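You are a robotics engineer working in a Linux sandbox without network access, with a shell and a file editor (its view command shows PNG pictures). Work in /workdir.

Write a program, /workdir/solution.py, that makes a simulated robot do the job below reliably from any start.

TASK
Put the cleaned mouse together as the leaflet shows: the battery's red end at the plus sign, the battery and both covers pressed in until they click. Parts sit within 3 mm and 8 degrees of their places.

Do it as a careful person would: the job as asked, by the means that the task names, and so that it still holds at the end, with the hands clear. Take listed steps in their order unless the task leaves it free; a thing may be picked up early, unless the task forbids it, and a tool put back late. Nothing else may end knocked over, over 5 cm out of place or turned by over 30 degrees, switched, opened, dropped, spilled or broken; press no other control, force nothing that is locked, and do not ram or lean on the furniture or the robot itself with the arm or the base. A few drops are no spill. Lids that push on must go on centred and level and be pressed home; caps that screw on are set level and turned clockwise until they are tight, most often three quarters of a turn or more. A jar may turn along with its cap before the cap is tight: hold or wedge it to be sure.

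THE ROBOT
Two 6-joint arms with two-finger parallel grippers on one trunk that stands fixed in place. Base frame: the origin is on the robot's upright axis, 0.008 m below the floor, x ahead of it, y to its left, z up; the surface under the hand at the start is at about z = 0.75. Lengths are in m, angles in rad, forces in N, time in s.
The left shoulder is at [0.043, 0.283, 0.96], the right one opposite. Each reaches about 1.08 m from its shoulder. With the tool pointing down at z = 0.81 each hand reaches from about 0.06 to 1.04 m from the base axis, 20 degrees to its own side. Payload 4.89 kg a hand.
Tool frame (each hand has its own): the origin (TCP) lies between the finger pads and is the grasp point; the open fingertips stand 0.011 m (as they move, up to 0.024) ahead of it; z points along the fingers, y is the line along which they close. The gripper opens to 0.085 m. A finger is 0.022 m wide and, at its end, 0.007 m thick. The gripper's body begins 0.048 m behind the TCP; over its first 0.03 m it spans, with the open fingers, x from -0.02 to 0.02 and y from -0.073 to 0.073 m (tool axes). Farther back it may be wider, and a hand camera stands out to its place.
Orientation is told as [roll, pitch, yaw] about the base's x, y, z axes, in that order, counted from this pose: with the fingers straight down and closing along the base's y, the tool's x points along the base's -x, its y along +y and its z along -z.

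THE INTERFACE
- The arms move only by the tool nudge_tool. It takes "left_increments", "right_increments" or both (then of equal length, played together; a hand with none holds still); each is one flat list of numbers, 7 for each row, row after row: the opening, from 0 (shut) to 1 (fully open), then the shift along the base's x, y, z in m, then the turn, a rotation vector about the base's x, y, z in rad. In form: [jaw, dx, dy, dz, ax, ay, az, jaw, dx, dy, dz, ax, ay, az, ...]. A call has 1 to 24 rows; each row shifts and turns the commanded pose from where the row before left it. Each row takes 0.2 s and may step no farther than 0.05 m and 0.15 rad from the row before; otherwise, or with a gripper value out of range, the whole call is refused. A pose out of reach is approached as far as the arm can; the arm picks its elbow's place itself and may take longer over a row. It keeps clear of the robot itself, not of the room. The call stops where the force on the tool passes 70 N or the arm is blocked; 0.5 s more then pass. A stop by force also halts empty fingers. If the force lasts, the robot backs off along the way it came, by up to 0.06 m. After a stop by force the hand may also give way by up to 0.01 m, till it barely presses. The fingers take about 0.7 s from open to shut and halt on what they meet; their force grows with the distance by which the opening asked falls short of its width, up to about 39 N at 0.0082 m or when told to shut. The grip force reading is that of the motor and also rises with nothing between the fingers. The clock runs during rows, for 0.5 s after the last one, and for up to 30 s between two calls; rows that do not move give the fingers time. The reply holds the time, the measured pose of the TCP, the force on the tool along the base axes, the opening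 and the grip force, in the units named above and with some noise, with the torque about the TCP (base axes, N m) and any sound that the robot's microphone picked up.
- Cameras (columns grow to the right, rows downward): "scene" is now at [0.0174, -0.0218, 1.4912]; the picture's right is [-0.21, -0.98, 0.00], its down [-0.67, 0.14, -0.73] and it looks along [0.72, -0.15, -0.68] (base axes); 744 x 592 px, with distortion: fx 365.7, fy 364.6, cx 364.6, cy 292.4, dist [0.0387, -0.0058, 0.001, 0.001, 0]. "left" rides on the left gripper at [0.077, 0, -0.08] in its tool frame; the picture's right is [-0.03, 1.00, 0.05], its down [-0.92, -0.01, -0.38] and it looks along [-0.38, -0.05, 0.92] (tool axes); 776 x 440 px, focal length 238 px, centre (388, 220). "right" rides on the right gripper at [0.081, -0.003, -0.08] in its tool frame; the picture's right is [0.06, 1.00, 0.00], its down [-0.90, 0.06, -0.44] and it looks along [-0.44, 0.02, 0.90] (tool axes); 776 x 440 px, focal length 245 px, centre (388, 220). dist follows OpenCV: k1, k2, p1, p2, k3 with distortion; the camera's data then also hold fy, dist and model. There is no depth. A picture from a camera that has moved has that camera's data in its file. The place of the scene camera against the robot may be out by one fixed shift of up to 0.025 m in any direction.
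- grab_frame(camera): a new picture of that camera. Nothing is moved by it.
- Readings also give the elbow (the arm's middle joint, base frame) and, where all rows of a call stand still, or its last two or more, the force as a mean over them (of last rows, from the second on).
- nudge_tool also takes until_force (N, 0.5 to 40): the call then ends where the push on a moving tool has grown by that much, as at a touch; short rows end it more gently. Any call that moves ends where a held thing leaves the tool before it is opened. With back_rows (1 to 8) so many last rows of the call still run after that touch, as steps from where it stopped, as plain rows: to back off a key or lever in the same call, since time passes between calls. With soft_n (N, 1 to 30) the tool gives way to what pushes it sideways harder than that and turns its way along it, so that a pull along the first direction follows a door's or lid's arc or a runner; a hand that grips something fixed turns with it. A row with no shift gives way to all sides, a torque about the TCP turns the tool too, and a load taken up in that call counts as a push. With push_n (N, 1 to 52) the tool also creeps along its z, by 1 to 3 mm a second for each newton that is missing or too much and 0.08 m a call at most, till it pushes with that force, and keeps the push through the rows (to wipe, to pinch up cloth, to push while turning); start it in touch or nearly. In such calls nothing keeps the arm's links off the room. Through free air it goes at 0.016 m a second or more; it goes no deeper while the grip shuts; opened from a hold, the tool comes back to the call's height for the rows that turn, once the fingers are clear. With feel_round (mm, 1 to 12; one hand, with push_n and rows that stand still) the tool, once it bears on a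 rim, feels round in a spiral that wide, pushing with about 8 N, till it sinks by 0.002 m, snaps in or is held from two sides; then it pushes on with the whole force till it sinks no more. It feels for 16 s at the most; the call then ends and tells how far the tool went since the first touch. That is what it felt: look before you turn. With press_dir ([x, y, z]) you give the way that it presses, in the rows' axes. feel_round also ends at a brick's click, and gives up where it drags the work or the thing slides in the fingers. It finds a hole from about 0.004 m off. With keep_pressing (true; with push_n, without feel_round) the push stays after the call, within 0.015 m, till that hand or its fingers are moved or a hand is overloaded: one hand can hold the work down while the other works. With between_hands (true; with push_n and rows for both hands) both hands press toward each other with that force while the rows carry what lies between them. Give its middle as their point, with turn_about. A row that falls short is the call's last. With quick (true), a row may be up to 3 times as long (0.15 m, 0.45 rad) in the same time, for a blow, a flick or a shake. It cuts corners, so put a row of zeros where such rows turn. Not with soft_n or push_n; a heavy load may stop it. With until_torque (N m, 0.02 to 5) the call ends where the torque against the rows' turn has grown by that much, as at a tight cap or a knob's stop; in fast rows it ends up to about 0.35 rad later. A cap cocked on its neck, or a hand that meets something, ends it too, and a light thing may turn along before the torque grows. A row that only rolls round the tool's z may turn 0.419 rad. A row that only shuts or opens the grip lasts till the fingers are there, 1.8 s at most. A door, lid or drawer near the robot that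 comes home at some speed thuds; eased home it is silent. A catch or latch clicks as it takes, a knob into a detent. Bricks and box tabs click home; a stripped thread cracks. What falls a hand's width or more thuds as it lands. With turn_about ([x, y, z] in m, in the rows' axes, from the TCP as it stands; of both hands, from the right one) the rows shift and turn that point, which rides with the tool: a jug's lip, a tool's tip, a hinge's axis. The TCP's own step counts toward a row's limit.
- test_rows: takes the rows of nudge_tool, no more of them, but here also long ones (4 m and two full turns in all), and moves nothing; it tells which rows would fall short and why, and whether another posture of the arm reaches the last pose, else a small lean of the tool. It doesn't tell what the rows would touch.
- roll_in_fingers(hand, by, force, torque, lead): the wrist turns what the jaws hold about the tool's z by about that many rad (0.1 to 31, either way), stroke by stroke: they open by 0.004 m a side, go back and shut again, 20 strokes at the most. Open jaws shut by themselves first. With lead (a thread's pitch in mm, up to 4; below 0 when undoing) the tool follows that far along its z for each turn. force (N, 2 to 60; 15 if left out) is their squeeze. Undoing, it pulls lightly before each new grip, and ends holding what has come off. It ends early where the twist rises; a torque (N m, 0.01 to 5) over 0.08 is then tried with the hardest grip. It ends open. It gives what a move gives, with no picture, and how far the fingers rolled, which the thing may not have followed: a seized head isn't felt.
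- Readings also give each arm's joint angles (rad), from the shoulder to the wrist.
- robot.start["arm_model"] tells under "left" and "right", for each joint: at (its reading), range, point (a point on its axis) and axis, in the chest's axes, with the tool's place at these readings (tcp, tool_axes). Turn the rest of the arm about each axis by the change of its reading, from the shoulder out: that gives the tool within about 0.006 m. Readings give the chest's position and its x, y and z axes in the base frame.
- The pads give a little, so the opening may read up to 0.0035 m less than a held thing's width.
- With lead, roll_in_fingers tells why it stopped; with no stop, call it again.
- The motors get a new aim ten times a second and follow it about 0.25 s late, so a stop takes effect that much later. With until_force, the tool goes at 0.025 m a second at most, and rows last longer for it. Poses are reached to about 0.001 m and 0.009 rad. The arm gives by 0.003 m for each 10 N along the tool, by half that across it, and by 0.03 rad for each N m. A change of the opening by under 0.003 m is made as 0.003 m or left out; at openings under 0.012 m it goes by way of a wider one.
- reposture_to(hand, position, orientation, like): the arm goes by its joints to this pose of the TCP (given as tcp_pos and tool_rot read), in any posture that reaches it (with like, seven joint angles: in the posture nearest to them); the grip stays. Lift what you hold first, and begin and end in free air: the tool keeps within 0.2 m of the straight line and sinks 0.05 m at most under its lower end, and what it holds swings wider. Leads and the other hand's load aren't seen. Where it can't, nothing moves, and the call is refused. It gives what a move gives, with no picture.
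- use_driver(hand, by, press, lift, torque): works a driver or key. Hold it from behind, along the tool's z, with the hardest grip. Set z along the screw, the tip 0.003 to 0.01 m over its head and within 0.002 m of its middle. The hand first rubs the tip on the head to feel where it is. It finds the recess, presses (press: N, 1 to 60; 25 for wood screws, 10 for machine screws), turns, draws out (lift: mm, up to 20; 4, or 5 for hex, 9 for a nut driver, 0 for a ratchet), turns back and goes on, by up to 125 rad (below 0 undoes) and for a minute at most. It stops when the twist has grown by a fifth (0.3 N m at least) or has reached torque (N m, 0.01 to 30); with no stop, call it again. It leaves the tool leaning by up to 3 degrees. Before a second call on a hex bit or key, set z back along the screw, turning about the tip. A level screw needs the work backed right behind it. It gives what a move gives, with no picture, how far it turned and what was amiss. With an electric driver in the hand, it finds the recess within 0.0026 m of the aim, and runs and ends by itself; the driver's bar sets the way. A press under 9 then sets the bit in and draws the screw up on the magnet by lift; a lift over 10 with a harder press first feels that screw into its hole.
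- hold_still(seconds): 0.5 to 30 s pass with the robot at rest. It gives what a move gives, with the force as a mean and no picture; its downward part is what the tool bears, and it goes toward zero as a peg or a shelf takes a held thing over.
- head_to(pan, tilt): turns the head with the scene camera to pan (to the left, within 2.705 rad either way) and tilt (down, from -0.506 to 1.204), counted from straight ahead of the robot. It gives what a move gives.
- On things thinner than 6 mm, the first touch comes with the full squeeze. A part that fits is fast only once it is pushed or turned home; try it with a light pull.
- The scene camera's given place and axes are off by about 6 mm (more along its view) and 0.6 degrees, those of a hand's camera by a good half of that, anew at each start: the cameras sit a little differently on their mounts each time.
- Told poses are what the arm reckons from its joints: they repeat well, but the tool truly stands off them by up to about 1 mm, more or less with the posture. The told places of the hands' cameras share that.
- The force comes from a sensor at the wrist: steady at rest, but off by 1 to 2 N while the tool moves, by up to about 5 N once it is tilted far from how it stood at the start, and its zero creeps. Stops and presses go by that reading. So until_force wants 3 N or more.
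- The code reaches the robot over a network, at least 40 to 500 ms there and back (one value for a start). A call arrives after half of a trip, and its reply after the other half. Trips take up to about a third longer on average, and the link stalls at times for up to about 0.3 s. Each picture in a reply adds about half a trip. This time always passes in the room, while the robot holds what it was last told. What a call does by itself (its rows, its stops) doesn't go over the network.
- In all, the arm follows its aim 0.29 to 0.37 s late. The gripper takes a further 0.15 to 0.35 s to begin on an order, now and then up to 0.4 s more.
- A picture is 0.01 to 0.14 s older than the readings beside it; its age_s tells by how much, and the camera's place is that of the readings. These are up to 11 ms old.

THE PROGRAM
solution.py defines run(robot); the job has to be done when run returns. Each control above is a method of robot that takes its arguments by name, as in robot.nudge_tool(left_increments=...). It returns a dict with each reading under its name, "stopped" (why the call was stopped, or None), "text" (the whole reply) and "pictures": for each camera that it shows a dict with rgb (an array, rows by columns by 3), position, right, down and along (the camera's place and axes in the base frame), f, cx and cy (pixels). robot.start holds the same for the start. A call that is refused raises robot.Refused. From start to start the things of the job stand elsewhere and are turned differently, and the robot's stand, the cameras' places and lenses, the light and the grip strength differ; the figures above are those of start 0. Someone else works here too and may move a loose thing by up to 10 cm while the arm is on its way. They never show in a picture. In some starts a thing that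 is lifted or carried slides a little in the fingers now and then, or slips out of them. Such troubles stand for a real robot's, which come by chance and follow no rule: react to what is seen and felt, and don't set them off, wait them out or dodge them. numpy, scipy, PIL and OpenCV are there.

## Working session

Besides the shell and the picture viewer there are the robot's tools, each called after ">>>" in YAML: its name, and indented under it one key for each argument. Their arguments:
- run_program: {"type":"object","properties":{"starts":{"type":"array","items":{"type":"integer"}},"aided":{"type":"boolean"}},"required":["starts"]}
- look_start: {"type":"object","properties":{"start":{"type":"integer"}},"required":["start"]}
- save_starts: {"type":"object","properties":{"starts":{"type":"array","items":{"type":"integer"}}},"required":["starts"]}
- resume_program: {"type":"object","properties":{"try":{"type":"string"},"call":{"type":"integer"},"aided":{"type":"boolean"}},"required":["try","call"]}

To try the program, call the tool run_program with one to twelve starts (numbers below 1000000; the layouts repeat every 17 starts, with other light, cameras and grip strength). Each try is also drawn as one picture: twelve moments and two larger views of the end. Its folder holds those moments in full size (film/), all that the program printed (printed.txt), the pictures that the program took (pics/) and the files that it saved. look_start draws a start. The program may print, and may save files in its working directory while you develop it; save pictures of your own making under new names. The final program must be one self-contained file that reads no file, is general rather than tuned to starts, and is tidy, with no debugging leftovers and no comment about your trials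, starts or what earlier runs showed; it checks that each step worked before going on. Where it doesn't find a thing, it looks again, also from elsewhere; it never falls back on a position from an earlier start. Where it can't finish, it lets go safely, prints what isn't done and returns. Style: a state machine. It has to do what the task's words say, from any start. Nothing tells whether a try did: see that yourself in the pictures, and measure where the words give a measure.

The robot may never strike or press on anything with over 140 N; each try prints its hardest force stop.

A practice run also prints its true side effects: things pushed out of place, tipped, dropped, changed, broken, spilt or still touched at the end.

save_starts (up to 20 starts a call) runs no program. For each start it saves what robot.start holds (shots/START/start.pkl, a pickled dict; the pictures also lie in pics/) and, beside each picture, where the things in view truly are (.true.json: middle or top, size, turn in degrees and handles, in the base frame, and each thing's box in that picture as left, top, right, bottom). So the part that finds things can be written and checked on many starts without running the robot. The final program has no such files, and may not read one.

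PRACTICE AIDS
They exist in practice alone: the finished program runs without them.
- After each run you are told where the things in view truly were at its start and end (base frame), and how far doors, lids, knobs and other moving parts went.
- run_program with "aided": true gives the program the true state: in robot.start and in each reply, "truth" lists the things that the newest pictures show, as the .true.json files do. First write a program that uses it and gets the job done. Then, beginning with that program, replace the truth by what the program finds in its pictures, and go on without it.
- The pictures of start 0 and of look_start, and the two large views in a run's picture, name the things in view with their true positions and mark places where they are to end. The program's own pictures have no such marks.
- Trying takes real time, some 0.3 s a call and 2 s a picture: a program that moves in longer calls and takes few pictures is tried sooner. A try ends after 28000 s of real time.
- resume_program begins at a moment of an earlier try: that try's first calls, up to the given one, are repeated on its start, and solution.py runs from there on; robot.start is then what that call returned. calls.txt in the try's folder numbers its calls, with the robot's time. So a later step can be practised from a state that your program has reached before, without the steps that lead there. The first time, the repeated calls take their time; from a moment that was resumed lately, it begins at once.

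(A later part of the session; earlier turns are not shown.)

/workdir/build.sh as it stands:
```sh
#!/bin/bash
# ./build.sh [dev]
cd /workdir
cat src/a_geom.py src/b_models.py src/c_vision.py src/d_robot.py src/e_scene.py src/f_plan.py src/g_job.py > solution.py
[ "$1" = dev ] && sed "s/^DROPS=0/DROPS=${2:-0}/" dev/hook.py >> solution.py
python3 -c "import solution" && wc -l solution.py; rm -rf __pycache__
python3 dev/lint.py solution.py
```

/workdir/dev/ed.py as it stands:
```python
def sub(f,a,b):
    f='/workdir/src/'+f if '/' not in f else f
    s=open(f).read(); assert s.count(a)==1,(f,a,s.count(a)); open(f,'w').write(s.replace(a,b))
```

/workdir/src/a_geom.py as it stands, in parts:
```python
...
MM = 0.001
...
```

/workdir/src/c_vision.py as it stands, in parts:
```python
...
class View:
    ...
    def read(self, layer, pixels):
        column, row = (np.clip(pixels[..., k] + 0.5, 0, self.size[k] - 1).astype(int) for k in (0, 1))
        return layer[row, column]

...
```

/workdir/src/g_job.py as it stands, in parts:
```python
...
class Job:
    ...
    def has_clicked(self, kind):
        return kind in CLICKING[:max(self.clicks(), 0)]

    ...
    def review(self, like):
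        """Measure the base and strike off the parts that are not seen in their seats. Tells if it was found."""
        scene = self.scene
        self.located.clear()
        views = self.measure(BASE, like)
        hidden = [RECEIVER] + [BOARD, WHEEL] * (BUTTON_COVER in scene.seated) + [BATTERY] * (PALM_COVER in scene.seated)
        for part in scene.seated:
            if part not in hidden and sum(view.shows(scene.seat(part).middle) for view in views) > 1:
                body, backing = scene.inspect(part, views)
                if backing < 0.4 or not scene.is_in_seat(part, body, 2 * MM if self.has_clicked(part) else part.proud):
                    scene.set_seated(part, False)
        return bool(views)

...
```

>>> run_program:
  starts: [126,127,128,129,130,131,132,133,134,135,136,137]

```text
start 126: the program ran to its end; ended at 722 s after 368 calls; force stops 0; side effects: none; picture: runs/020_start126/film.png
truly, at the start (base frame, m): mouse base middle [0.746, -0.078, 0.747], turned 147.0 degrees; circuit board middle [0.693, 0.216, 0.768], turned 109.0 degrees; scroll wheel middle [0.77, 0.028, 0.751], turned -67.0 degrees; mouse receiver middle [0.743, 0.094, 0.75], turned 167.0 degrees; mouse battery middle [0.916, 0.114, 0.747], turned -24.0 degrees; button cover middle [0.908, -0.309, 0.754], turned 57.0 degrees; palm cover middle [0.818, -0.205, 0.754], turned -90.0 degrees; parts rest middle [0.656, 0.252, 0.748], turned -98.0 degrees
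truly, at the end (base frame, m): mouse base middle [0.748, -0.079, 0.747], turned 147.0 degrees; circuit board middle [0.722, -0.061, 0.754], turned 147.0 degrees; scroll wheel middle [0.719, -0.059, 0.762], turned -33.0 degrees; mouse receiver middle [0.76, -0.107, 0.753], turned 147.0 degrees; mouse battery middle [0.773, -0.09, 0.75], turned 146.0 degrees; button cover middle [0.719, -0.06, 0.764], turned 147.0 degrees; palm cover middle [0.772, -0.095, 0.765], turned 147.0 degrees

start 127: the program ran to its end; ended at 596 s after 326 calls; force stops 0; side effects: none; picture: runs/020_start127/film.png
truly, at the start (base frame, m): mouse base middle [0.758, -0.169, 0.745], turned -173.0 degrees; circuit board middle [0.934, 0.124, 0.764], turned -160.0 degrees; scroll wheel middle [0.701, 0.137, 0.749], turned 59.0 degrees; mouse receiver middle [0.771, -0.036, 0.748], turned -25.0 degrees; mouse battery middle [0.904, -0.08, 0.745], turned -161.0 degrees; button cover middle [0.814, -0.501, 0.751], turned 57.0 degrees; palm cover middle [0.861, -0.281, 0.752], turned -137.0 degrees
truly, at the end (base frame, m): mouse base middle [0.763, -0.169, 0.745], turned -173.0 degrees; circuit board middle [0.735, -0.172, 0.751], turned -173.0 degrees; scroll wheel middle [0.731, -0.172, 0.759], turned 9.0 degrees; mouse receiver middle [0.788, -0.182, 0.751], turned 7.0 degrees; mouse battery middle [0.786, -0.162, 0.748], turned -173.0 degrees; button cover middle [0.732, -0.172, 0.761], turned -174.0 degrees; palm cover middle [0.788, -0.166, 0.761], turned -173.0 degrees

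start 128: the program ran to its end; ended at 819 s after 370 calls; force stops 0; side effects: none; picture: runs/020_start128/film.png
truly, at the start (base frame, m): mouse base middle [0.775, 0.183, 0.756], turned -97.0 degrees; circuit board middle [0.569, 0.319, 0.758], turned -106.0 degrees; scroll wheel middle [0.877, 0.171, 0.759], turned -117.0 degrees; mouse receiver middle [0.908, 0.254, 0.759], turned -136.0 degrees; mouse battery middle [0.779, 0.259, 0.762], turned -104.0 degrees; button cover middle [0.904, -0.099, 0.762], turned -121.0 degrees; palm cover middle [0.793, -0.085, 0.762], turned -83.0 degrees; parts rest middle [0.676, 0.415, 0.756], turned -137.0 degrees; leaflet middle [1.051, 0.329, 0.882], turned -81.0 degrees
truly, at the end (base frame, m): mouse base middle [0.776, 0.183, 0.756], turned -97.0 degrees; circuit board middle [0.772, 0.153, 0.762], turned -97.0 degrees; scroll wheel middle [0.772, 0.15, 0.77], turned 83.0 degrees; button cover middle [0.772, 0.151, 0.772], turned -97.0 degrees; palm cover middle [0.779, 0.209, 0.773], turned -97.0 degrees; parts rest middle [0.676, 0.415, 0.756], turned -137.0 degrees

start 129: the program ran to its end; ended at 796 s after 401 calls; force stops 0; side effects: none; picture: runs/020_start129/film.png
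truly, at the start (base frame, m): mouse base middle [0.878, 0.016, 0.748], turned -40.0 degrees; circuit board middle [0.708, 0.196, 0.751], turned 176.0 degrees; scroll wheel middle [0.809, -0.128, 0.751], turned -63.0 degrees; mouse receiver middle [0.725, -0.087, 0.751], turned 142.0 degrees; mouse battery middle [0.845, 0.059, 0.76], turned 150.0 degrees; button cover middle [0.621, -0.228, 0.754], turned 132.0 degrees; palm cover middle [0.815, -0.349, 0.754], turned 174.0 degrees; parts rest middle [0.841, 0.208, 0.748], turned -71.0 degrees
truly, at the end (base frame, m): mouse base middle [0.806, -0.029, 0.748], turned -39.0 degrees; circuit board middle [0.829, -0.048, 0.754], turned -40.0 degrees; scroll wheel middle [0.832, -0.051, 0.762], turned -40.0 degrees; mouse receiver middle [0.798, -0.001, 0.754], turned 141.0 degrees; mouse battery middle [0.784, -0.017, 0.75], turned -39.0 degrees; button cover middle [0.831, -0.049, 0.764], turned -39.0 degrees; palm cover middle [0.785, -0.013, 0.765], turned -39.0 degrees

start 130: the program ran to its end; ended at 522 s after 292 calls; force stops 0; side effects: none; picture: runs/020_start130/film.png
truly, at the start (base frame, m): mouse base middle [0.841, 0.262, 0.752], turned 157.0 degrees; circuit board middle [0.657, 0.258, 0.756], turned 69.0 degrees; scroll wheel middle [0.642, 0.317, 0.756], turned 86.0 degrees; mouse receiver middle [0.757, 0.613, 0.755], turned -133.0 degrees; mouse battery middle [0.85, 0.425, 0.752], turned -92.0 degrees; button cover middle [0.787, 0.152, 0.759], turned 36.0 degrees; palm cover middle [0.809, -0.008, 0.759], turned 77.0 degrees; parts rest middle [0.701, 0.466, 0.753], turned -131.0 degrees
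truly, at the end (base frame, m): mouse base middle [0.844, 0.26, 0.752], turned 157.0 degrees; circuit board middle [0.816, 0.272, 0.759], turned 157.0 degrees; scroll wheel middle [0.812, 0.274, 0.767], turned -23.0 degrees; button cover middle [0.814, 0.273, 0.769], turned 158.0 degrees; palm cover middle [0.869, 0.25, 0.77], turned 157.0 degrees; parts rest middle [0.701, 0.466, 0.753], turned -131.0 degrees

start 131: the program ran to its end; ended at 614 s after 299 calls; force stops 0; side effects: none; picture: runs/020_start131/film.png
truly, at the start (base frame, m): mouse base middle [0.898, 0.114, 0.74], turned -96.0 degrees; circuit board middle [0.882, 0.382, 0.743], turned -157.0 degrees; scroll wheel middle [0.883, 0.517, 0.743], turned 71.0 degrees; mouse receiver middle [0.803, 0.169, 0.742], turned 32.0 degrees; mouse battery middle [0.63, 0.336, 0.754], turned 103.0 degrees; button cover middle [0.697, 0.213, 0.745], turned 132.0 degrees; palm cover middle [0.726, -0.039, 0.746], turned -6.0 degrees; parts rest middle [0.636, 0.345, 0.74], turned -57.0 degrees
truly, at the end (base frame, m): mouse base middle [0.733, 0.075, 0.74], turned -95.0 degrees; circuit board middle [0.73, 0.047, 0.746], turned -95.0 degrees; scroll wheel middle [0.73, 0.044, 0.753], turned -96.0 degrees; button cover middle [0.73, 0.045, 0.755], turned -96.0 degrees; palm cover middle [0.735, 0.1, 0.755], turned -95.0 degrees; parts rest middle [0.636, 0.345, 0.74], turned -57.0 degrees

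start 132: the program ran to its end; ended at 543 s after 286 calls; force stops 0; side effects: none; picture: runs/020_start132/film.png
truly, at the start (base frame, m): mouse base middle [0.831, -0.323, 0.754], turned -115.0 degrees; circuit board middle [0.78, -0.411, 0.757], turned -20.0 degrees; scroll wheel middle [0.993, -0.042, 0.758], turned -5.0 degrees; mouse receiver middle [0.935, -0.259, 0.757], turned 79.0 degrees; mouse battery middle [0.831, -0.005, 0.77], turned 154.0 degrees; button cover middle [0.854, -0.504, 0.76], turned 60.0 degrees; palm cover middle [0.681, -0.422, 0.761], turned -131.0 degrees; parts rest middle [0.826, 0.001, 0.755], turned -106.0 degrees
truly, at the end (base frame, m): mouse base middle [0.833, -0.323, 0.754], turned -115.0 degrees; scroll wheel middle [0.818, -0.354, 0.768], turned -116.0 degrees; mouse battery middle [0.839, -0.299, 0.757], turned -114.0 degrees; button cover middle [0.82, -0.352, 0.77], turned -115.0 degrees; palm cover middle [0.844, -0.299, 0.771], turned -115.0 degrees

start 133: the program ran to its end; ended at 704 s after 338 calls; force stops 0; side effects: none; picture: runs/020_start133/film.png
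truly, at the start (base frame, m): mouse base middle [0.849, -0.157, 0.742], turned -73.0 degrees; circuit board middle [0.823, 0.126, 0.746], turned 85.0 degrees; scroll wheel middle [0.846, -0.031, 0.746], turned 44.0 degrees; mouse receiver middle [0.955, 0.271, 0.745], turned 13.0 degrees; mouse battery middle [1.017, 0.067, 0.742], turned -63.0 degrees; button cover middle [0.928, -0.511, 0.749], turned 8.0 degrees; palm cover middle [0.862, -0.281, 0.749], turned -42.0 degrees; parts rest middle [0.922, 0.128, 0.743], turned -97.0 degrees
truly, at the end (base frame, m): mouse base middle [0.856, -0.154, 0.742], turned -70.0 degrees; circuit board middle [0.866, -0.183, 0.749], turned -71.0 degrees; scroll wheel middle [0.867, -0.188, 0.757], turned -71.0 degrees; mouse receiver middle [0.864, -0.126, 0.748], turned -71.0 degrees; mouse battery middle [0.844, -0.132, 0.745], turned -71.0 degrees; button cover middle [0.867, -0.185, 0.759], turned -70.0 degrees; palm cover middle [0.847, -0.129, 0.759], turned -70.0 degrees

start 134: the program ran to its end; ended at 586 s after 325 calls; force stops 0; side effects: none; picture: runs/020_start134/film.png
truly, at the start (base frame, m): mouse base middle [0.729, 0.046, 0.74], turned 83.0 degrees; circuit board middle [0.697, 0.187, 0.743], turned 33.0 degrees; scroll wheel middle [0.827, 0.056, 0.744], turned 89.0 degrees; mouse receiver middle [0.714, 0.385, 0.743], turned 107.0 degrees; mouse battery middle [0.929, 0.101, 0.74], turned 113.0 degrees; button cover middle [0.797, -0.075, 0.746], turned 80.0 degrees; palm cover middle [0.898, -0.165, 0.747], turned 94.0 degrees; parts rest middle [0.85, 0.318, 0.741], turned -110.0 degrees
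truly, at the end (base frame, m): mouse base middle [0.66, 0.066, 0.74], turned 81.0 degrees; circuit board middle [0.665, 0.098, 0.747], turned 81.0 degrees; scroll wheel middle [0.666, 0.102, 0.755], turned 81.0 degrees; mouse receiver middle [0.64, 0.045, 0.746], turned 81.0 degrees; mouse battery middle [0.66, 0.04, 0.743], turned 80.0 degrees; button cover middle [0.666, 0.099, 0.757], turned 81.0 degrees; palm cover middle [0.656, 0.039, 0.758], turned 81.0 degrees

start 135: the program ran to its end; ended at 699 s after 311 calls; force stops 0; side effects: none; picture: runs/020_start135/film.png
truly, at the start (base frame, m): mouse base middle [0.725, -0.091, 0.759], turned 92.0 degrees; circuit board middle [0.972, 0.254, 0.762], turned 167.0 degrees; scroll wheel middle [0.875, -0.119, 0.763], turned -77.0 degrees; mouse receiver middle [0.727, 0.16, 0.762], turned 164.0 degrees; mouse battery middle [0.873, -0.026, 0.758], turned -102.0 degrees; button cover middle [0.685, -0.425, 0.765], turned -173.0 degrees; palm cover middle [0.793, -0.239, 0.766], turned -55.0 degrees; parts rest middle [0.919, 0.155, 0.759], turned -69.0 degrees
truly, at the end (base frame, m): mouse base middle [0.726, -0.091, 0.759], turned 93.0 degrees; circuit board middle [0.725, -0.059, 0.765], turned 92.0 degrees; button cover middle [0.724, -0.057, 0.776], turned 93.0 degrees; palm cover middle [0.727, -0.119, 0.776], turned 92.0 degrees

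start 136: the program ran to its end; ended at 555 s after 280 calls; force stops 0; side effects: none; picture: runs/020_start136/film.png
truly, at the start (base frame, m): mouse base middle [0.816, -0.137, 0.757], turned 177.0 degrees; circuit board middle [0.758, 0.026, 0.76], turned -76.0 degrees; scroll wheel middle [0.942, -0.043, 0.76], turned -153.0 degrees; mouse receiver middle [0.761, -0.094, 0.76], turned -150.0 degrees; mouse battery middle [0.796, -0.053, 0.757], turned -36.0 degrees; button cover middle [0.856, -0.326, 0.763], turned -161.0 degrees; palm cover middle [0.675, -0.269, 0.763], turned 112.0 degrees; parts rest middle [0.814, 0.154, 0.757], turned -42.0 degrees
truly, at the end (base frame, m): mouse base middle [0.818, -0.137, 0.757], turned 177.0 degrees; circuit board middle [0.79, -0.136, 0.763], turned 177.0 degrees; scroll wheel middle [0.787, -0.136, 0.77], turned 177.0 degrees; mouse battery middle [0.842, -0.134, 0.759], turned 177.0 degrees; button cover middle [0.788, -0.136, 0.772], turned 177.0 degrees; palm cover middle [0.843, -0.138, 0.773], turned 177.0 degrees

start 137: the program ran to its end; ended at 757 s after 370 calls; force stops 0; side effects: none; picture: runs/020_start137/film.png
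truly, at the start (base frame, m): mouse base middle [0.876, 0.162, 0.742], turned 31.0 degrees; circuit board middle [0.735, 0.556, 0.745], turned 137.0 degrees; scroll wheel middle [0.644, 0.385, 0.745], turned 14.0 degrees; mouse receiver middle [0.954, 0.447, 0.745], turned -9.0 degrees; mouse battery middle [0.785, 0.288, 0.741], turned 68.0 degrees; button cover middle [0.845, -0.105, 0.748], turned 109.0 degrees; palm cover middle [0.731, -0.083, 0.748], turned 162.0 degrees; parts rest middle [0.759, 0.391, 0.742], turned 74.0 degrees
truly, at the end (base frame, m): mouse base middle [0.875, 0.162, 0.742], turned 32.0 degrees; circuit board middle [0.9, 0.178, 0.748], turned 33.0 degrees; scroll wheel middle [0.904, 0.18, 0.756], turned 34.0 degrees; button cover middle [0.902, 0.179, 0.758], turned 32.0 degrees; palm cover middle [0.852, 0.148, 0.758], turned 32.0 degrees; parts rest middle [0.759, 0.391, 0.742], turned 74.0 degrees
```

```bash
cd /workdir && python3 dev/brief.py 'runs/020*'
```

```text
020_start126  | base/L: SURVEY | base/R: l CAL | brd/R: ok | whl/R: ok | bat/L: l CAL ok | rcv/L: ok | BTN/R: ok | PLM/R: l a P c RECOVER(GONE) l a P c RECOVER(GONE) ok FIN DONE
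020_start127  | base/L: SURVEY | base/R: l CAL | brd/L: l CAL ok | whl/R: ok | bat/R: ok | rcv/R: ok | BTN/R: l a P c I p(mv) k p(snap) k | PLM/R: ok FIN DONE
020_start128  | base/L: SURVEY l CAL | bat/L: l a P a c DOWN | brd/L: ok | whl/L: ok | bat/L: ok | rcv/L: ok | bat/L: l p k | BTN/R: l CAL l a P c DOWN | BTN/L: ok | PLM/L: ok FIN DONE
020_start129  | base/L: SURVEY l CAL | bat/L: l a P a c DOWN | base/L: l a P c DOWN | brd/L: ok | whl/L: ok | bat/L: l a P c RECOVER(GONE) ok | rcv/L: ok | BTN/R: l CAL ok | PLM/R: l a P c RECOVER(GONE) ok FIN DONE
020_start130  | base/L: SURVEY l CAL | brd/L: ok | whl/L: l a P c I c I p k | bat/L: ok | rcv/L: ok | BTN/L: ok | PLM/L: ok FIN DONE
020_start131  | base/L: SURVEY l CAL l a P c DOWN | brd/L: ok | whl/L: ok | bat/L: ok | rcv/L: ok | BTN/L: ok | PLM/L: ok FIN DONE
020_start132  | base/L: SURVEY | base/R: l CAL | brd/R: ok | whl/R: ok | bat/R: ok | rcv/R: ok | BTN/R: ok | PLM/R: ok FIN DONE
020_start133  | base/L: SURVEY | base/R: l CAL | brd/R: ok | whl/R: ok | bat/L: l CAL l a P c I p(snap) | bat/R: k | rcv/L: l a P c DOWN | rcv/R: ok | BTN/R: l a P c I c I p(snap) k | PLM/R: ok FIN DONE
020_start134  | base/L: SURVEY l CAL l CAL | brd/L: ok | whl/L: ok | bat/L: ok | rcv/L: ok | BTN/L: ok | PLM/R: l CAL ok FIN DONE
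020_start135  | base/L: SURVEY | base/R: l CAL | brd/L: l CAL ok | whl/R: ok | bat/R: ok | rcv/R: ok | BTN/R: ok | PLM/R: ok FIN DONE
020_start136  | base/L: SURVEY | base/R: l CAL | brd/R: ok | whl/R: ok | bat/R: ok | rcv/R: ok | BTN/R: ok | PLM/R: ok FIN DONE
020_start137  | base/L: SURVEY l CAL | brd/L: ok | whl/L: ok | bat/L: l a P c DOWN l a P(mv) l a P c I p(mv) k p(snap) k | rcv/L: ok | BTN/R: l CAL l a P c DOWN | BTN/L: ok | PLM/L: ok FIN DONE
```

```bash
cd /workdir && python3 - <<'EOF'
import glob,re,numpy as np
v=[]
for f in glob.glob('runs/020*/printed.txt'):
    for m in re.finditer(r'still base n (\d+) sup (\S+) \[(.*?)\]',open(f).read()): v.append((int(m[1]),float(m[2]),np.linalg.norm(np.array(m[3].split(),float))))
print(len(v),np.percentile(v,[0,5,50,90,100],axis=0).round(2).T)
EOF
grep -H MOVED runs/020*/printed.txt | cut -c1-150; grep -H inspect runs/0{17,18,20}*/printed.txt | grep -E "sup 0\.[0-5]" | cut -c6-130;  grep -n -B3 -A12 "^CHECK receiver" runs/020_start128/printed.txt | cut -c1-150
```

```text
74 [[7.000e+01 1.046e+02 3.915e+02 6.807e+02 7.120e+02]
 [7.600e-01 8.200e-01 8.800e-01 9.300e-01 9.500e-01]
 [2.000e-02 7.000e-02 2.000e-01 4.100e-01 8.200e-01]]
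runs/020_start127/printed.txt:    MOVED base n 278 sup 0.84 [ 2.5   0.63 -0.  ]
runs/020_start137/printed.txt:    MOVED battery n 165 sup 0.05 [ 0.42 -0.09  0.  ]
runs/020_start137/printed.txt:    MOVED base n 662 sup 0.87 [-1.61  1.26 -0.02]
133-      #206 [794.2 204.8 795.9] F [0.3 0.3 0.6] gap 0.0 stopped in row 17 (left hand): the force on the tool changed | 
134-    height 0.3
135-    height 0.3
136:CHECK receiver left #208 t=431
137-    find base [775. 183. 765.] tilt 1 n 3 sup 0.70  1.5s
138-    inspect circuit board sup 0.78 [-0.1 -0.2  0.6] ang 0.8 seat 
139-    inspect scroll wheel sup 0.78 [-0.6  0.3  0.3] ang 1.1 seat 
140-    inspect battery sup 0.84 [ 1.1 -0.   2. ] ang 1.2 seat 
141-CHOOSE receiver left #214 t=439
142-    plan battery none 44.9s
143-LOCATE battery left #214 t=439
144-    find battery [774. 207. 760.] tilt 1 n 3 sup 0.80  0.9s
145-    find base [775. 183. 764.] tilt 0 n 3 sup 0.73  1.1s
146-CHOOSE battery left #220 t=478
147-    plan battery none 58.5s
148-PRESS battery left #220 t=478
```

```bash
cd /workdir && cat > dev/insp.py <<'EOF'
import glob,re,sys,numpy as np,collections
np.set_printoptions(suppress=True,linewidth=150)
v=collections.defaultdict(list)
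for f in sum((glob.glob(a+'/printed.txt') for a in sys.argv[1:]),[]):
    t=open(f).read()
    for m in re.finditer(r'inspect (.*) sup (\S+) \[(.*?)\] ang (\S+)',t):
        o=np.array(m[3].split(),float); v[m[1]].append((float(m[2]),np.linalg.norm(o[:2]),o[2],float(m[4])))
    for m in re.finditer(r'(?:AIM|CHECK).*\n    find base .* n 3 sup (\S+)',t): v['base'].append((float(m[1]),))
for k,a in v.items(): print(k,len(a),*np.percentile(a,[0,5,50,95,100],axis=0).round(2).T)
EOF
python3 dev/insp.py 'runs/017*' 'runs/018*' 'runs/020*'; grep -h "^    plan" runs/0{17,18,20}*/printed.txt | awk '{t=$NF; sub("s","",t); if (t>8) print}' | cut -c1-120 | head -20
```

```text
circuit board 278 [0.65 0.72 0.81 0.87 0.91] [0.   0.   0.2  0.36 0.63] [0.  0.1 0.3 0.7 0.9] [0.1 0.2 0.5 0.9 1.3]
scroll wheel 208 [0.67 0.74 0.84 0.92 0.93] [0.   0.1  0.41 0.72 1.04] [-0.1  0.   0.2  0.6  0.8] [0.1 0.2 0.5 1.1 1.5]
battery 218 [0.75 0.84 0.93 0.97 0.98] [0.2  0.22 0.5  1.   1.26] [-0.1   0.    0.4   1.11  6.1 ] [0.1  0.3  0.7  1.31 1.8 ]
button cover 105 [0.77 0.84 0.92 0.96 0.97] [0.  0.  0.1 0.2 0.3] [-0.1  0.   0.   0.1  0.4] [0.1  0.1  0.3  0.58 0.7 ]
palm cover 35 [0.74 0.83 0.93 0.96 0.97] [0.   0.   0.2  0.33 0.4 ] [-0.2 -0.2  0.   0.1  0.1] [0.1 0.2 0.5 1.2 1.5]
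base 291 [0.65 0.74 0.82 0.9  0.95]
```

```bash
cd /workdir && sed -n 104,160p runs/020_start128/printed.txt | grep -vE "find (parts|scroll|circ|button|palm)|inspect (circ|scroll)" | cut -c1-140; grep -h "^    plan" runs/0{17,18,20}*/printed.txt | awk '{t=$NF; sub("s","",t); if (t+0>8) print}' | cut -c1-120 | head -20
```

```text
      #166 [775.2 207.6 790.3] F [0.3 0.  2.6] gap 0.0  | heard: snap
    height 0.6
CHECK battery left #168 t=356
    find base [776. 183. 764.] tilt 1 n 3 sup 0.74  1.4s
    inspect battery sup 0.83 [ 1.1 -0.   1.9] ang 1.3 seat 
CHOOSE battery left #174 t=365
    plan receiver left cost 0.4 SEAT w 6.4 open 26.4 tilt 3/1 tip [ 0.   0.  12.8] goal [794. 205. 751.] 0.2s
LOCATE receiver left #174 t=365
    find receiver [909. 254. 759.] tilt 1 n 3 sup 0.78  4.7s
    find base [775. 183. 765.] tilt 0 n 3 sup 0.64  1.2s
CHOOSE receiver left #180 t=375
    plan receiver left cost 0.3 SEAT w 6.4 open 26.4 tilt 1/0 tip [ 0.   0.  12.8] goal [794. 204. 751.] 0.0s
AIM receiver left #180 t=375
    find base [776. 183. 765.] tilt 0 n 3 sup 0.67  1.5s
    inspect battery sup 0.84 [1.1 0.  1.8] ang 1.4 seat 
PICK receiver left #186 t=390
    load sup 0.86 d [-0.1  0.1 -0.3 -0.1  0.3 -0.2] gap 6.9 
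CARRY receiver left #193 t=403
    plan receiver left cost 0.2 SEAT w 6.4 open 6.9 tilt 1/0 tip [-0.2  0.1 13. ] goal [794. 205. 751.] 0.0s
INSERT receiver left #194 t=407
    load sup 0.86 d [0. 0. 0. 0. 0. 0.] gap 6.9 
    still base n 698 sup 0.79 [-0.28  0.16 -0.01]
      #201 [794.4 204.8 788.6] F [-0.1 -0.1  0.5] gap 6.9 stopped in row 16 (left hand): the force on the tool changed | 
    height 0.3
PRESS receiver left #203 t=422
      #206 [794.2 204.8 795.9] F [0.3 0.3 0.6] gap 0.0 stopped in row 17 (left hand): the force on the tool changed | 
    height 0.3
    height 0.3
CHECK receiver left #208 t=431
    find base [775. 183. 765.] tilt 1 n 3 sup 0.70  1.5s
    inspect battery sup 0.84 [ 1.1 -0.   2. ] ang 1.2 seat 
CHOOSE receiver left #214 t=439
    plan battery none 44.9s
LOCATE battery left #214 t=439
    find battery [774. 207. 760.] tilt 1 n 3 sup 0.80  0.9s
    find base [775. 183. 764.] tilt 0 n 3 sup 0.73  1.1s
CHOOSE battery left #220 t=478
    plan battery none 58.5s
PRESS battery left #220 t=478
      #223 [774.7 208.3 790.1] F [ 0.9 -0.9  0.5] gap 0.0 stopped in row 17 (left hand): the force on the tool changed | 
    height -0.1
CHECK battery left #232 t=531
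    find base [776. 183. 764.] tilt 1 n 3 sup 0.71  1.3s
    inspect battery sup 0.84 [0.9 0.2 1. ] ang 1.8 seat 
CHOOSE battery left #238 t=539
    plan button cover right cost 4.9 SEAT w 57.8 open 77.8 tilt 14/15 tip [14.7  0.   3.1] goal [775. 183. 758.] 0.2s
LOCATE button cover right #240 t=548
CALIBRATE button cover right #246 t=560
    plan battery none 44.9s
    plan battery none 58.5s
```

```bash
cd /workdir && cat > /tmp/e.py <<'EOF'
exec(open('/workdir/dev/ed.py').read())
f='g_job.py'
sub(f,"2 * MM if self.has_clicked(part) else part.proud","3 * MM if self.has_clicked(part) else part.proud")
EOF
python3 /tmp/e.py && ./build.sh dev
```

```text
1988 solution.py
```

>>> run_program:
  starts: [138,139,140,141,142,143,144,145,146,147,148,149]

```text
start 138: the program ran to its end; ended at 572 s after 297 calls; force stops 0; side effects: none; picture: runs/021_start138/film.png
truly, at the start (base frame, m): mouse base middle [0.859, -0.245, 0.752], turned -172.0 degrees; circuit board middle [0.933, 0.088, 0.756], turned 133.0 degrees; scroll wheel middle [0.88, -0.08, 0.756], turned -20.0 degrees; mouse receiver middle [0.745, -0.123, 0.755], turned -137.0 degrees; mouse battery middle [0.901, -0.152, 0.752], turned -57.0 degrees; button cover middle [0.923, -0.531, 0.759], turned -17.0 degrees; palm cover middle [0.757, -0.38, 0.759], turned -85.0 degrees; parts rest middle [0.831, 0.111, 0.753], turned -102.0 degrees
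truly, at the end (base frame, m): mouse base middle [0.862, -0.245, 0.752], turned -172.0 degrees; circuit board middle [0.832, -0.249, 0.759], turned -173.0 degrees; scroll wheel middle [0.828, -0.249, 0.767], turned 7.0 degrees; mouse battery middle [0.886, -0.238, 0.755], turned -173.0 degrees; button cover middle [0.83, -0.25, 0.769], turned -173.0 degrees; palm cover middle [0.888, -0.242, 0.769], turned -172.0 degrees

start 139: the program ran to its end; ended at 762 s after 371 calls; force stops 0; side effects: none; picture: runs/021_start139/film.png
truly, at the start (base frame, m): mouse base middle [0.74, 0.116, 0.745], turned 41.0 degrees; circuit board middle [0.743, 0.449, 0.763], turned -25.0 degrees; scroll wheel middle [0.859, 0.141, 0.749], turned -43.0 degrees; mouse receiver middle [0.894, 0.086, 0.748], turned -132.0 degrees; mouse battery middle [0.737, 0.307, 0.757], turned -123.0 degrees; button cover middle [0.774, -0.093, 0.752], turned -133.0 degrees; palm cover middle [0.982, -0.234, 0.752], turned 94.0 degrees; parts rest middle [0.748, 0.371, 0.746], turned -46.0 degrees
truly, at the end (base frame, m): mouse base middle [0.741, 0.115, 0.745], turned 39.0 degrees; circuit board middle [0.766, 0.135, 0.752], turned 38.0 degrees; scroll wheel middle [0.77, 0.137, 0.76], turned 39.0 degrees; mouse receiver middle [0.711, 0.112, 0.752], turned -142.0 degrees; mouse battery middle [0.723, 0.095, 0.748], turned 40.0 degrees; button cover middle [0.767, 0.137, 0.763], turned 40.0 degrees; palm cover middle [0.719, 0.097, 0.763], turned 39.0 degrees; parts rest middle [0.748, 0.371, 0.746], turned -46.0 degrees

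start 140: the program ran to its end; ended at 1134 s after 698 calls; force stops 0; side effects: none; picture: runs/021_start140/film.png
truly, at the start (base frame, m): mouse base middle [0.9, -0.166, 0.742], turned 161.0 degrees; circuit board middle [0.745, 0.218, 0.746], turned -122.0 degrees; scroll wheel middle [0.699, -0.097, 0.746], turned 55.0 degrees; mouse receiver middle [0.865, 0.213, 0.745], turned -134.0 degrees; mouse battery middle [0.733, 0.017, 0.759], turned 35.0 degrees; button cover middle [0.934, -0.347, 0.749], turned 47.0 degrees; palm cover middle [0.669, -0.223, 0.749], turned -130.0 degrees; parts rest middle [0.751, 0.061, 0.743], turned -71.0 degrees
truly, at the end (base frame, m): mouse base middle [0.798, -0.054, 0.752], turned 171.0 degrees; circuit board middle [0.767, -0.052, 0.762], turned 173.0 degrees; scroll wheel middle [0.764, -0.054, 0.771], turned 2.0 degrees; mouse receiver middle [0.82, -0.077, 0.752], turned 171.0 degrees; mouse battery middle [0.825, -0.055, 0.753], turned 170.0 degrees; button cover middle [0.766, -0.053, 0.773], turned 171.0 degrees; palm cover middle [0.827, -0.063, 0.766], turned 171.0 degrees

start 141: the program ran to its end; ended at 812 s after 360 calls; force stops 0; side effects: none; picture: runs/021_start141/film.png
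truly, at the start (base frame, m): mouse base middle [0.675, -0.018, 0.746], turned -68.0 degrees; circuit board middle [0.897, 0.263, 0.75], turned 52.0 degrees; scroll wheel middle [0.805, -0.015, 0.75], turned -15.0 degrees; mouse receiver middle [0.711, 0.076, 0.749], turned -26.0 degrees; mouse battery middle [0.89, -0.043, 0.746], turned -120.0 degrees; button cover middle [0.808, -0.289, 0.752], turned 17.0 degrees; palm cover middle [0.752, -0.106, 0.753], turned 43.0 degrees; parts rest middle [0.796, 0.174, 0.747], turned -71.0 degrees
truly, at the end (base frame, m): mouse base middle [0.677, -0.018, 0.746], turned -68.0 degrees; circuit board middle [0.688, -0.044, 0.752], turned -68.0 degrees; scroll wheel middle [0.69, -0.048, 0.76], turned -68.0 degrees; mouse receiver middle [0.683, 0.007, 0.752], turned 112.0 degrees; mouse battery middle [0.666, 0.002, 0.749], turned -68.0 degrees; button cover middle [0.688, -0.046, 0.761], turned -68.0 degrees; palm cover middle [0.668, 0.004, 0.762], turned -68.0 degrees

start 142: the program ran to its end; ended at 735 s after 388 calls; force stops 0; side effects: none; picture: runs/021_start142/film.png
truly, at the start (base frame, m): mouse base middle [0.891, 0.082, 0.743], turned 48.0 degrees; circuit board middle [0.819, 0.196, 0.746], turned 161.0 degrees; scroll wheel middle [0.755, 0.101, 0.747], turned 170.0 degrees; mouse receiver middle [1.038, 0.299, 0.746], turned -65.0 degrees; mouse battery middle [1.01, 0.331, 0.743], turned 137.0 degrees; button cover middle [0.869, -0.118, 0.749], turned -38.0 degrees; palm cover middle [0.95, -0.282, 0.75], turned 60.0 degrees; parts rest middle [0.911, 0.296, 0.744], turned -92.0 degrees
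truly, at the end (base frame, m): mouse base middle [0.835, 0.076, 0.743], turned 47.0 degrees; circuit board middle [0.856, 0.098, 0.749], turned 47.0 degrees; scroll wheel middle [0.858, 0.1, 0.757], turned -133.0 degrees; mouse receiver middle [0.808, 0.069, 0.749], turned -133.0 degrees; mouse battery middle [0.822, 0.055, 0.746], turned 47.0 degrees; button cover middle [0.857, 0.099, 0.759], turned 47.0 degrees; palm cover middle [0.818, 0.056, 0.76], turned 48.0 degrees

start 143: the program ran to its end; ended at 613 s after 335 calls; force stops 0; side effects: none; picture: runs/021_start143/film.png
truly, at the start (base frame, m): mouse base middle [0.746, -0.079, 0.747], turned 147.0 degrees; circuit board middle [0.693, 0.216, 0.768], turned 109.0 degrees; scroll wheel middle [0.77, 0.028, 0.751], turned -67.0 degrees; mouse receiver middle [0.743, 0.094, 0.75], turned 167.0 degrees; mouse battery middle [0.916, 0.114, 0.747], turned -24.0 degrees; button cover middle [0.908, -0.309, 0.754], turned 57.0 degrees; palm cover middle [0.818, -0.205, 0.754], turned -90.0 degrees; parts rest middle [0.656, 0.252, 0.748], turned -98.0 degrees
truly, at the end (base frame, m): mouse base middle [0.748, -0.08, 0.747], turned 147.0 degrees; circuit board middle [0.72, -0.063, 0.754], turned 147.0 degrees; scroll wheel middle [0.717, -0.06, 0.762], turned 147.0 degrees; mouse receiver middle [0.76, -0.108, 0.753], turned 147.0 degrees; mouse battery middle [0.772, -0.091, 0.75], turned 148.0 degrees; button cover middle [0.719, -0.061, 0.764], turned 147.0 degrees; palm cover middle [0.772, -0.096, 0.765], turned 147.0 degrees

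start 144: the program ran to its end; ended at 566 s after 302 calls; force stops 0; side effects: none; picture: runs/021_start144/film.png
truly, at the start (base frame, m): mouse base middle [0.758, -0.169, 0.745], turned -173.0 degrees; circuit board middle [0.934, 0.124, 0.764], turned -160.0 degrees; scroll wheel middle [0.701, 0.137, 0.749], turned 59.0 degrees; mouse receiver middle [0.771, -0.036, 0.748], turned -25.0 degrees; mouse battery middle [0.904, -0.08, 0.745], turned -161.0 degrees; button cover middle [0.814, -0.501, 0.751], turned 57.0 degrees; palm cover middle [0.861, -0.281, 0.752], turned -137.0 degrees
truly, at the end (base frame, m): mouse base middle [0.761, -0.168, 0.745], turned -173.0 degrees; circuit board middle [0.732, -0.171, 0.751], turned -174.0 degrees; scroll wheel middle [0.729, -0.172, 0.759], turned 6.0 degrees; mouse receiver middle [0.786, -0.181, 0.751], turned 7.0 degrees; mouse battery middle [0.785, -0.162, 0.748], turned -174.0 degrees; button cover middle [0.731, -0.172, 0.761], turned -173.0 degrees; palm cover middle [0.787, -0.165, 0.761], turned -173.0 degrees

start 145: the program ran to its end; ended at 672 s after 337 calls; force stops 0; side effects: none; picture: runs/021_start145/film.png
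truly, at the start (base frame, m): mouse base middle [0.775, 0.183, 0.756], turned -97.0 degrees; circuit board middle [0.569, 0.319, 0.758], turned -106.0 degrees; scroll wheel middle [0.877, 0.171, 0.759], turned -117.0 degrees; mouse receiver middle [0.908, 0.254, 0.759], turned -136.0 degrees; mouse battery middle [0.779, 0.259, 0.762], turned -104.0 degrees; button cover middle [0.904, -0.099, 0.762], turned -121.0 degrees; palm cover middle [0.793, -0.085, 0.762], turned -83.0 degrees; parts rest middle [0.676, 0.415, 0.756], turned -137.0 degrees
truly, at the end (base frame, m): mouse base middle [0.775, 0.183, 0.756], turned -97.0 degrees; circuit board middle [0.772, 0.154, 0.762], turned -97.0 degrees; scroll wheel middle [0.771, 0.15, 0.77], turned 84.0 degrees; button cover middle [0.771, 0.151, 0.772], turned -97.0 degrees; palm cover middle [0.779, 0.209, 0.773], turned -97.0 degrees; parts rest middle [0.676, 0.415, 0.756], turned -137.0 degrees

start 146: the program ran to its end; ended at 706 s after 372 calls; force stops 0; side effects: none; picture: runs/021_start146/film.png
truly, at the start (base frame, m): mouse base middle [0.878, 0.016, 0.748], turned -40.0 degrees; circuit board middle [0.708, 0.196, 0.751], turned 176.0 degrees; scroll wheel middle [0.809, -0.128, 0.751], turned -63.0 degrees; mouse receiver middle [0.725, -0.087, 0.751], turned 142.0 degrees; mouse battery middle [0.845, 0.059, 0.76], turned 150.0 degrees; button cover middle [0.621, -0.228, 0.754], turned 132.0 degrees; palm cover middle [0.815, -0.349, 0.754], turned 174.0 degrees; parts rest middle [0.841, 0.208, 0.748], turned -71.0 degrees
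truly, at the end (base frame, m): mouse base middle [0.804, -0.029, 0.748], turned -39.0 degrees; circuit board middle [0.827, -0.048, 0.754], turned -39.0 degrees; scroll wheel middle [0.83, -0.051, 0.762], turned -39.0 degrees; mouse receiver middle [0.796, -0.002, 0.754], turned 141.0 degrees; mouse battery middle [0.782, -0.017, 0.75], turned -39.0 degrees; button cover middle [0.829, -0.05, 0.764], turned -39.0 degrees; palm cover middle [0.784, -0.013, 0.765], turned -39.0 degrees

start 147: the program ran to its end; ended at 555 s after 277 calls; force stops 0; side effects: none; picture: runs/021_start147/film.png
truly, at the start (base frame, m): mouse base middle [0.841, 0.262, 0.752], turned 157.0 degrees; circuit board middle [0.657, 0.258, 0.756], turned 69.0 degrees; scroll wheel middle [0.642, 0.317, 0.756], turned 86.0 degrees; mouse receiver middle [0.757, 0.613, 0.755], turned -133.0 degrees; mouse battery middle [0.85, 0.425, 0.752], turned -92.0 degrees; button cover middle [0.787, 0.152, 0.759], turned 36.0 degrees; palm cover middle [0.809, -0.008, 0.759], turned 77.0 degrees; parts rest middle [0.701, 0.465, 0.753], turned -131.0 degrees
truly, at the end (base frame, m): mouse base middle [0.843, 0.26, 0.752], turned 157.0 degrees; circuit board middle [0.814, 0.272, 0.759], turned 157.0 degrees; scroll wheel middle [0.811, 0.273, 0.767], turned -24.0 degrees; button cover middle [0.813, 0.273, 0.769], turned 157.0 degrees; palm cover middle [0.868, 0.25, 0.77], turned 157.0 degrees; parts rest middle [0.701, 0.465, 0.753], turned -131.0 degrees

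start 148: the program ran to its end; ended at 608 s after 321 calls; force stops 0; side effects: none; picture: runs/021_start148/film.png
truly, at the start (base frame, m): mouse base middle [0.898, 0.114, 0.74], turned -96.0 degrees; circuit board middle [0.882, 0.382, 0.743], turned -157.0 degrees; scroll wheel middle [0.883, 0.517, 0.743], turned 71.0 degrees; mouse receiver middle [0.803, 0.169, 0.742], turned 32.0 degrees; mouse battery middle [0.63, 0.337, 0.754], turned 103.0 degrees; button cover middle [0.697, 0.213, 0.745], turned 132.0 degrees; palm cover middle [0.726, -0.039, 0.746], turned -6.0 degrees; parts rest middle [0.636, 0.345, 0.74], turned -57.0 degrees
truly, at the end (base frame, m): mouse base middle [0.733, 0.074, 0.74], turned -96.0 degrees; circuit board middle [0.73, 0.046, 0.746], turned -96.0 degrees; scroll wheel middle [0.729, 0.042, 0.753], turned -96.0 degrees; button cover middle [0.73, 0.043, 0.755], turned -96.0 degrees; palm cover middle [0.735, 0.098, 0.755], turned -95.0 degrees; parts rest middle [0.636, 0.345, 0.74], turned -57.0 degrees

start 149: the program ran to its end; ended at 636 s after 333 calls; force stops 0; side effects: none; picture: runs/021_start149/film.png
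truly, at the start (base frame, m): mouse base middle [0.831, -0.323, 0.754], turned -115.0 degrees; circuit board middle [0.78, -0.411, 0.757], turned -20.0 degrees; scroll wheel middle [0.993, -0.042, 0.758], turned -5.0 degrees; mouse receiver middle [0.935, -0.259, 0.757], turned 79.0 degrees; mouse battery middle [0.831, -0.005, 0.77], turned 154.0 degrees; button cover middle [0.854, -0.504, 0.76], turned 60.0 degrees; palm cover middle [0.681, -0.422, 0.761], turned -131.0 degrees; parts rest middle [0.826, 0.001, 0.755], turned -106.0 degrees
truly, at the end (base frame, m): mouse base middle [0.831, -0.321, 0.754], turned -114.0 degrees; circuit board middle [0.819, -0.348, 0.76], turned -115.0 degrees; mouse receiver middle [0.855, -0.306, 0.76], turned 66.0 degrees; mouse battery middle [0.837, -0.297, 0.757], turned -114.0 degrees; button cover middle [0.818, -0.35, 0.77], turned -114.0 degrees; palm cover middle [0.842, -0.297, 0.771], turned -115.0 degrees
```

```bash
cd /workdir && python3 dev/brief.py 'runs/021*'
```

```text
021_start138  | base/L: SURVEY | base/R: l CAL | brd/R: ok | whl/R: ok | bat/R: ok | rcv/R: ok | BTN/R: l a P c DOWN ok | PLM/R: ok FIN DONE
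021_start139  | base/L: SURVEY l CAL | brd/L: ok | whl/L: l a P c I a c I a c I a c I p k | bat/L: ok | rcv/L: ok | BTN/L: ok | PLM/R: l CAL l a P c DOWN ok FIN DONE
021_start140  | base/L: SURVEY | base/R: l CAL l a P c DOWN | brd/R: l a l a P c I(mv) a c I(mv) a c I(mv) a RECOVER(GONE) l a P c I(mv) a c I c I(mv) a c I a c I c I(mv) a c I c I c DOWN l a P c I(mv) a c I a c I a c I a c I a c I a c DOWN l a P c I c I a c I p k | whl/R: l a P c I a c I p k | bat/R: ok | rcv/L: l CAL l a P c I p | rcv/R: k p k | BTN/R: ok | PLM/R: ok FIN DONE
021_start141  | base/L: SURVEY | base/R: l CAL | brd/L: l CAL l a P c RECOVER(GONE) ok | whl/L: l a P c RECOVER(GONE) ok | bat/R: ok | rcv/R: ok | BTN/R: ok | PLM/R: ok FIN DONE
021_start142  | base/L: SURVEY l CAL l CAL l a P c DOWN | brd/L: ok | whl/L: ok | bat/L: ok | rcv/L: ok | BTN/R: l CAL l a P c DOWN l a P c I p(snap) | BTN/L: k | PLM/R: l a P c I a c I p(snap) k FIN DONE
021_start143  | base/L: SURVEY | base/R: l CAL | brd/R: ok | whl/R: l a P c I c DOWN ok | bat/L: l CAL ok | rcv/L: ok | BTN/R: ok | PLM/R: ok FIN DONE
021_start144  | base/L: SURVEY | base/R: l CAL | brd/L: l CAL ok | whl/R: ok | bat/R: ok | rcv/R: ok | BTN/R: ok | PLM/R: ok FIN DONE
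021_start145  | base/L: SURVEY l CAL | bat/L: l a P a c DOWN | brd/L: ok | whl/L: ok | bat/L: ok | rcv/L: ok | BTN/R: l CAL l a P c DOWN | BTN/L: ok | PLM/L: ok FIN DONE
021_start146  | base/L: SURVEY l CAL | bat/L: l a P a c DOWN | base/L: l a P c DOWN | brd/L: ok | whl/L: ok | bat/L: ok | rcv/L: ok | BTN/L: ok | PLM/R: l CAL l a P c RECOVER(GONE) ok FIN DONE
021_start147  | base/L: SURVEY l CAL | brd/L: ok | whl/L: ok | bat/L: ok | rcv/L: ok | BTN/L: ok | PLM/L: ok FIN DONE
021_start148  | base/L: SURVEY l CAL l a P c DOWN | brd/L: l a P(mv) ok | whl/L: ok | bat/L: ok | rcv/L: ok | BTN/L: ok | PLM/L: ok FIN DONE
021_start149  | base/L: SURVEY | base/R: l CAL | brd/R: ok | whl/R: SURVEY SURVEY SURVEY ok | bat/R: ok | rcv/R: ok | BTN/R: ok | PLM/R: ok FIN DONE
```

```bash
cd /workdir && sed -n 18,75p runs/021_start140/printed.txt | grep -vE "find (scroll|button|palm|receiver)" | cut -c1-130
```

```text
    find base [ 901. -166.  743.] tilt 0 n 3 sup 0.74  1.0s
CHOOSE base right #50 t=106
    plan base right cost 5.1 REST w 62.3 open 82.3 tilt 0/0 tip [0.  0.  2.1] goal [790. -60. 736.] 0.1s
AIM base right #50 t=106
PICK base right #50 t=106
    load sup 0.85 d [-0.3  0.1  0.1  1.3 -0.   6.5] gap 61.9 
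CARRY base right #57 t=118
    plan base right cost 5.0 REST w 62.3 open 61.9 tilt 0/0 tip [0.4 0.1 2.4] goal [790. -60. 736.] 0.0s
SET_DOWN base right #58 t=121
    load sup 0.84 d [-0.2 -0.   0.1  0.8  7.4  2.1] gap 61.9 
      #60 [790.1 -59.1 771.9] F [0.5 0.3 0.7] gap 61.9 stopped in row 3 (right hand): the force on the tool changed | 
CHOOSE base right #62 t=126
    plan circuit board right cost 1.9 SEAT w 19.7 open 39.7 tilt 9/7 tip [ 3.6  0.  12.3] goal [760. -49. 755.] 0.2s
LOCATE circuit board right #62 t=126
    find circuit board [746. 218. 747.] tilt 1 n 3 sup 0.83  1.0s
CHOOSE circuit board right #69 t=137
    plan circuit board right cost 2.2 SEAT w 19.7 open 39.7 tilt 7/7 tip [ 3.6  0.  12.3] goal [760. -49. 755.] 0.0s
AIM circuit board right #69 t=137
    find base [788. -59. 748.] tilt 1 n 3 sup 0.39  1.2s
    find base [785. -57. 753.] tilt 1 n 3 sup 0.26  1.3s
    find base [787. -59. 751.] tilt 1 n 3 sup 0.55  1.5s
CHOOSE circuit board right #89 t=170
    plan circuit board right cost 2.1 SEAT w 19.7 open 39.7 tilt 7/6 tip [ 3.6  0.  12.3] goal [756. -51. 747.] 0.0s
LOCATE circuit board right #89 t=170
    find circuit board [746. 218. 748.] tilt 0 n 3 sup 0.84  1.0s
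CHOOSE circuit board right #97 t=191
    plan circuit board right cost 2.1 SEAT w 19.7 open 39.7 tilt 7/6 tip [ 3.6  0.  12.3] goal [756. -51. 747.] 0.0s
AIM circuit board right #97 t=191
    find base [788. -59. 750.] tilt 2 n 3 sup 0.37  0.9s
    find base [788. -59. 750.] tilt 2 n 3 sup 0.36  0.8s
    find base [788. -59. 751.] tilt 2 n 3 sup 0.54  1.5s
PICK circuit board right #116 t=222
    load sup 0.63 d [-0.   0.2  0.2  0.   0.8 -0.9] gap 19.6 
CARRY circuit board right #123 t=237
    plan circuit board right cost 0.6 SEAT w 19.7 open 19.6 tilt 7/6 tip [ 4.3  0.2 12.3] goal [756. -51. 747.] 0.0s
INSERT circuit board right #125 t=244
    load sup 0.67 d [ 0.1 -0.1  0.2  0.4 -2.4  1.1] gap 19.6 
    MOVED base n 267 sup 0.38 [ 1.27 -1.83 -0.  ]
AIM circuit board right #127 t=244
    find base [789. -61. 751.] tilt 4 n 3 sup 0.46  0.8s
    find base [789. -61. 751.] tilt 3 n 3 sup 0.47  0.8s
    find base [789. -62. 750.] tilt 3 n 3 sup 0.57  1.4s
CARRY circuit board right #145 t=270
    plan circuit board right cost 0.6 SEAT w 19.7 open 19.6 tilt 0/5 tip [ 4.2  0.1 12.5] goal [758. -53. 747.] 0.0s
INSERT circuit board right #146 t=277
    load sup 0.63 d [ 0.3 -0.   2.5  0.4 -2.1 -0.9] gap 19.6 
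    MOVED base n 265 sup 0.28 [ 1.52 -0.86  0.  ]
AIM circuit board right #148 t=277
    find base [790. -62. 751.] tilt 4 n 3 sup 0.52  0.9s
CARRY circuit board right #154 t=285
    plan circuit board right cost 0.5 SEAT w 19.7 open 19.6 tilt 5/4 tip [ 4.2  0.  15.1] goal [759. -53. 748.] 0.0s
INSERT circuit board right #155 t=289
    load sup 0.67 d [ 0.1  0.   0.6  0.3  0.2 -0.5] gap 19.6 
    MOVED base n 274 sup 0.62 [ 0.71 -1.38 -0.  ]
AIM circuit board right #157 t=289
      #160 [789.2 -98.4 824.9] F [0.5 0.2 0. ] gap 7.9 stopped in row 9 (right hand): the held thing left the tool; | 
RECOVER circuit board right #160 t=295
    load GONE
```

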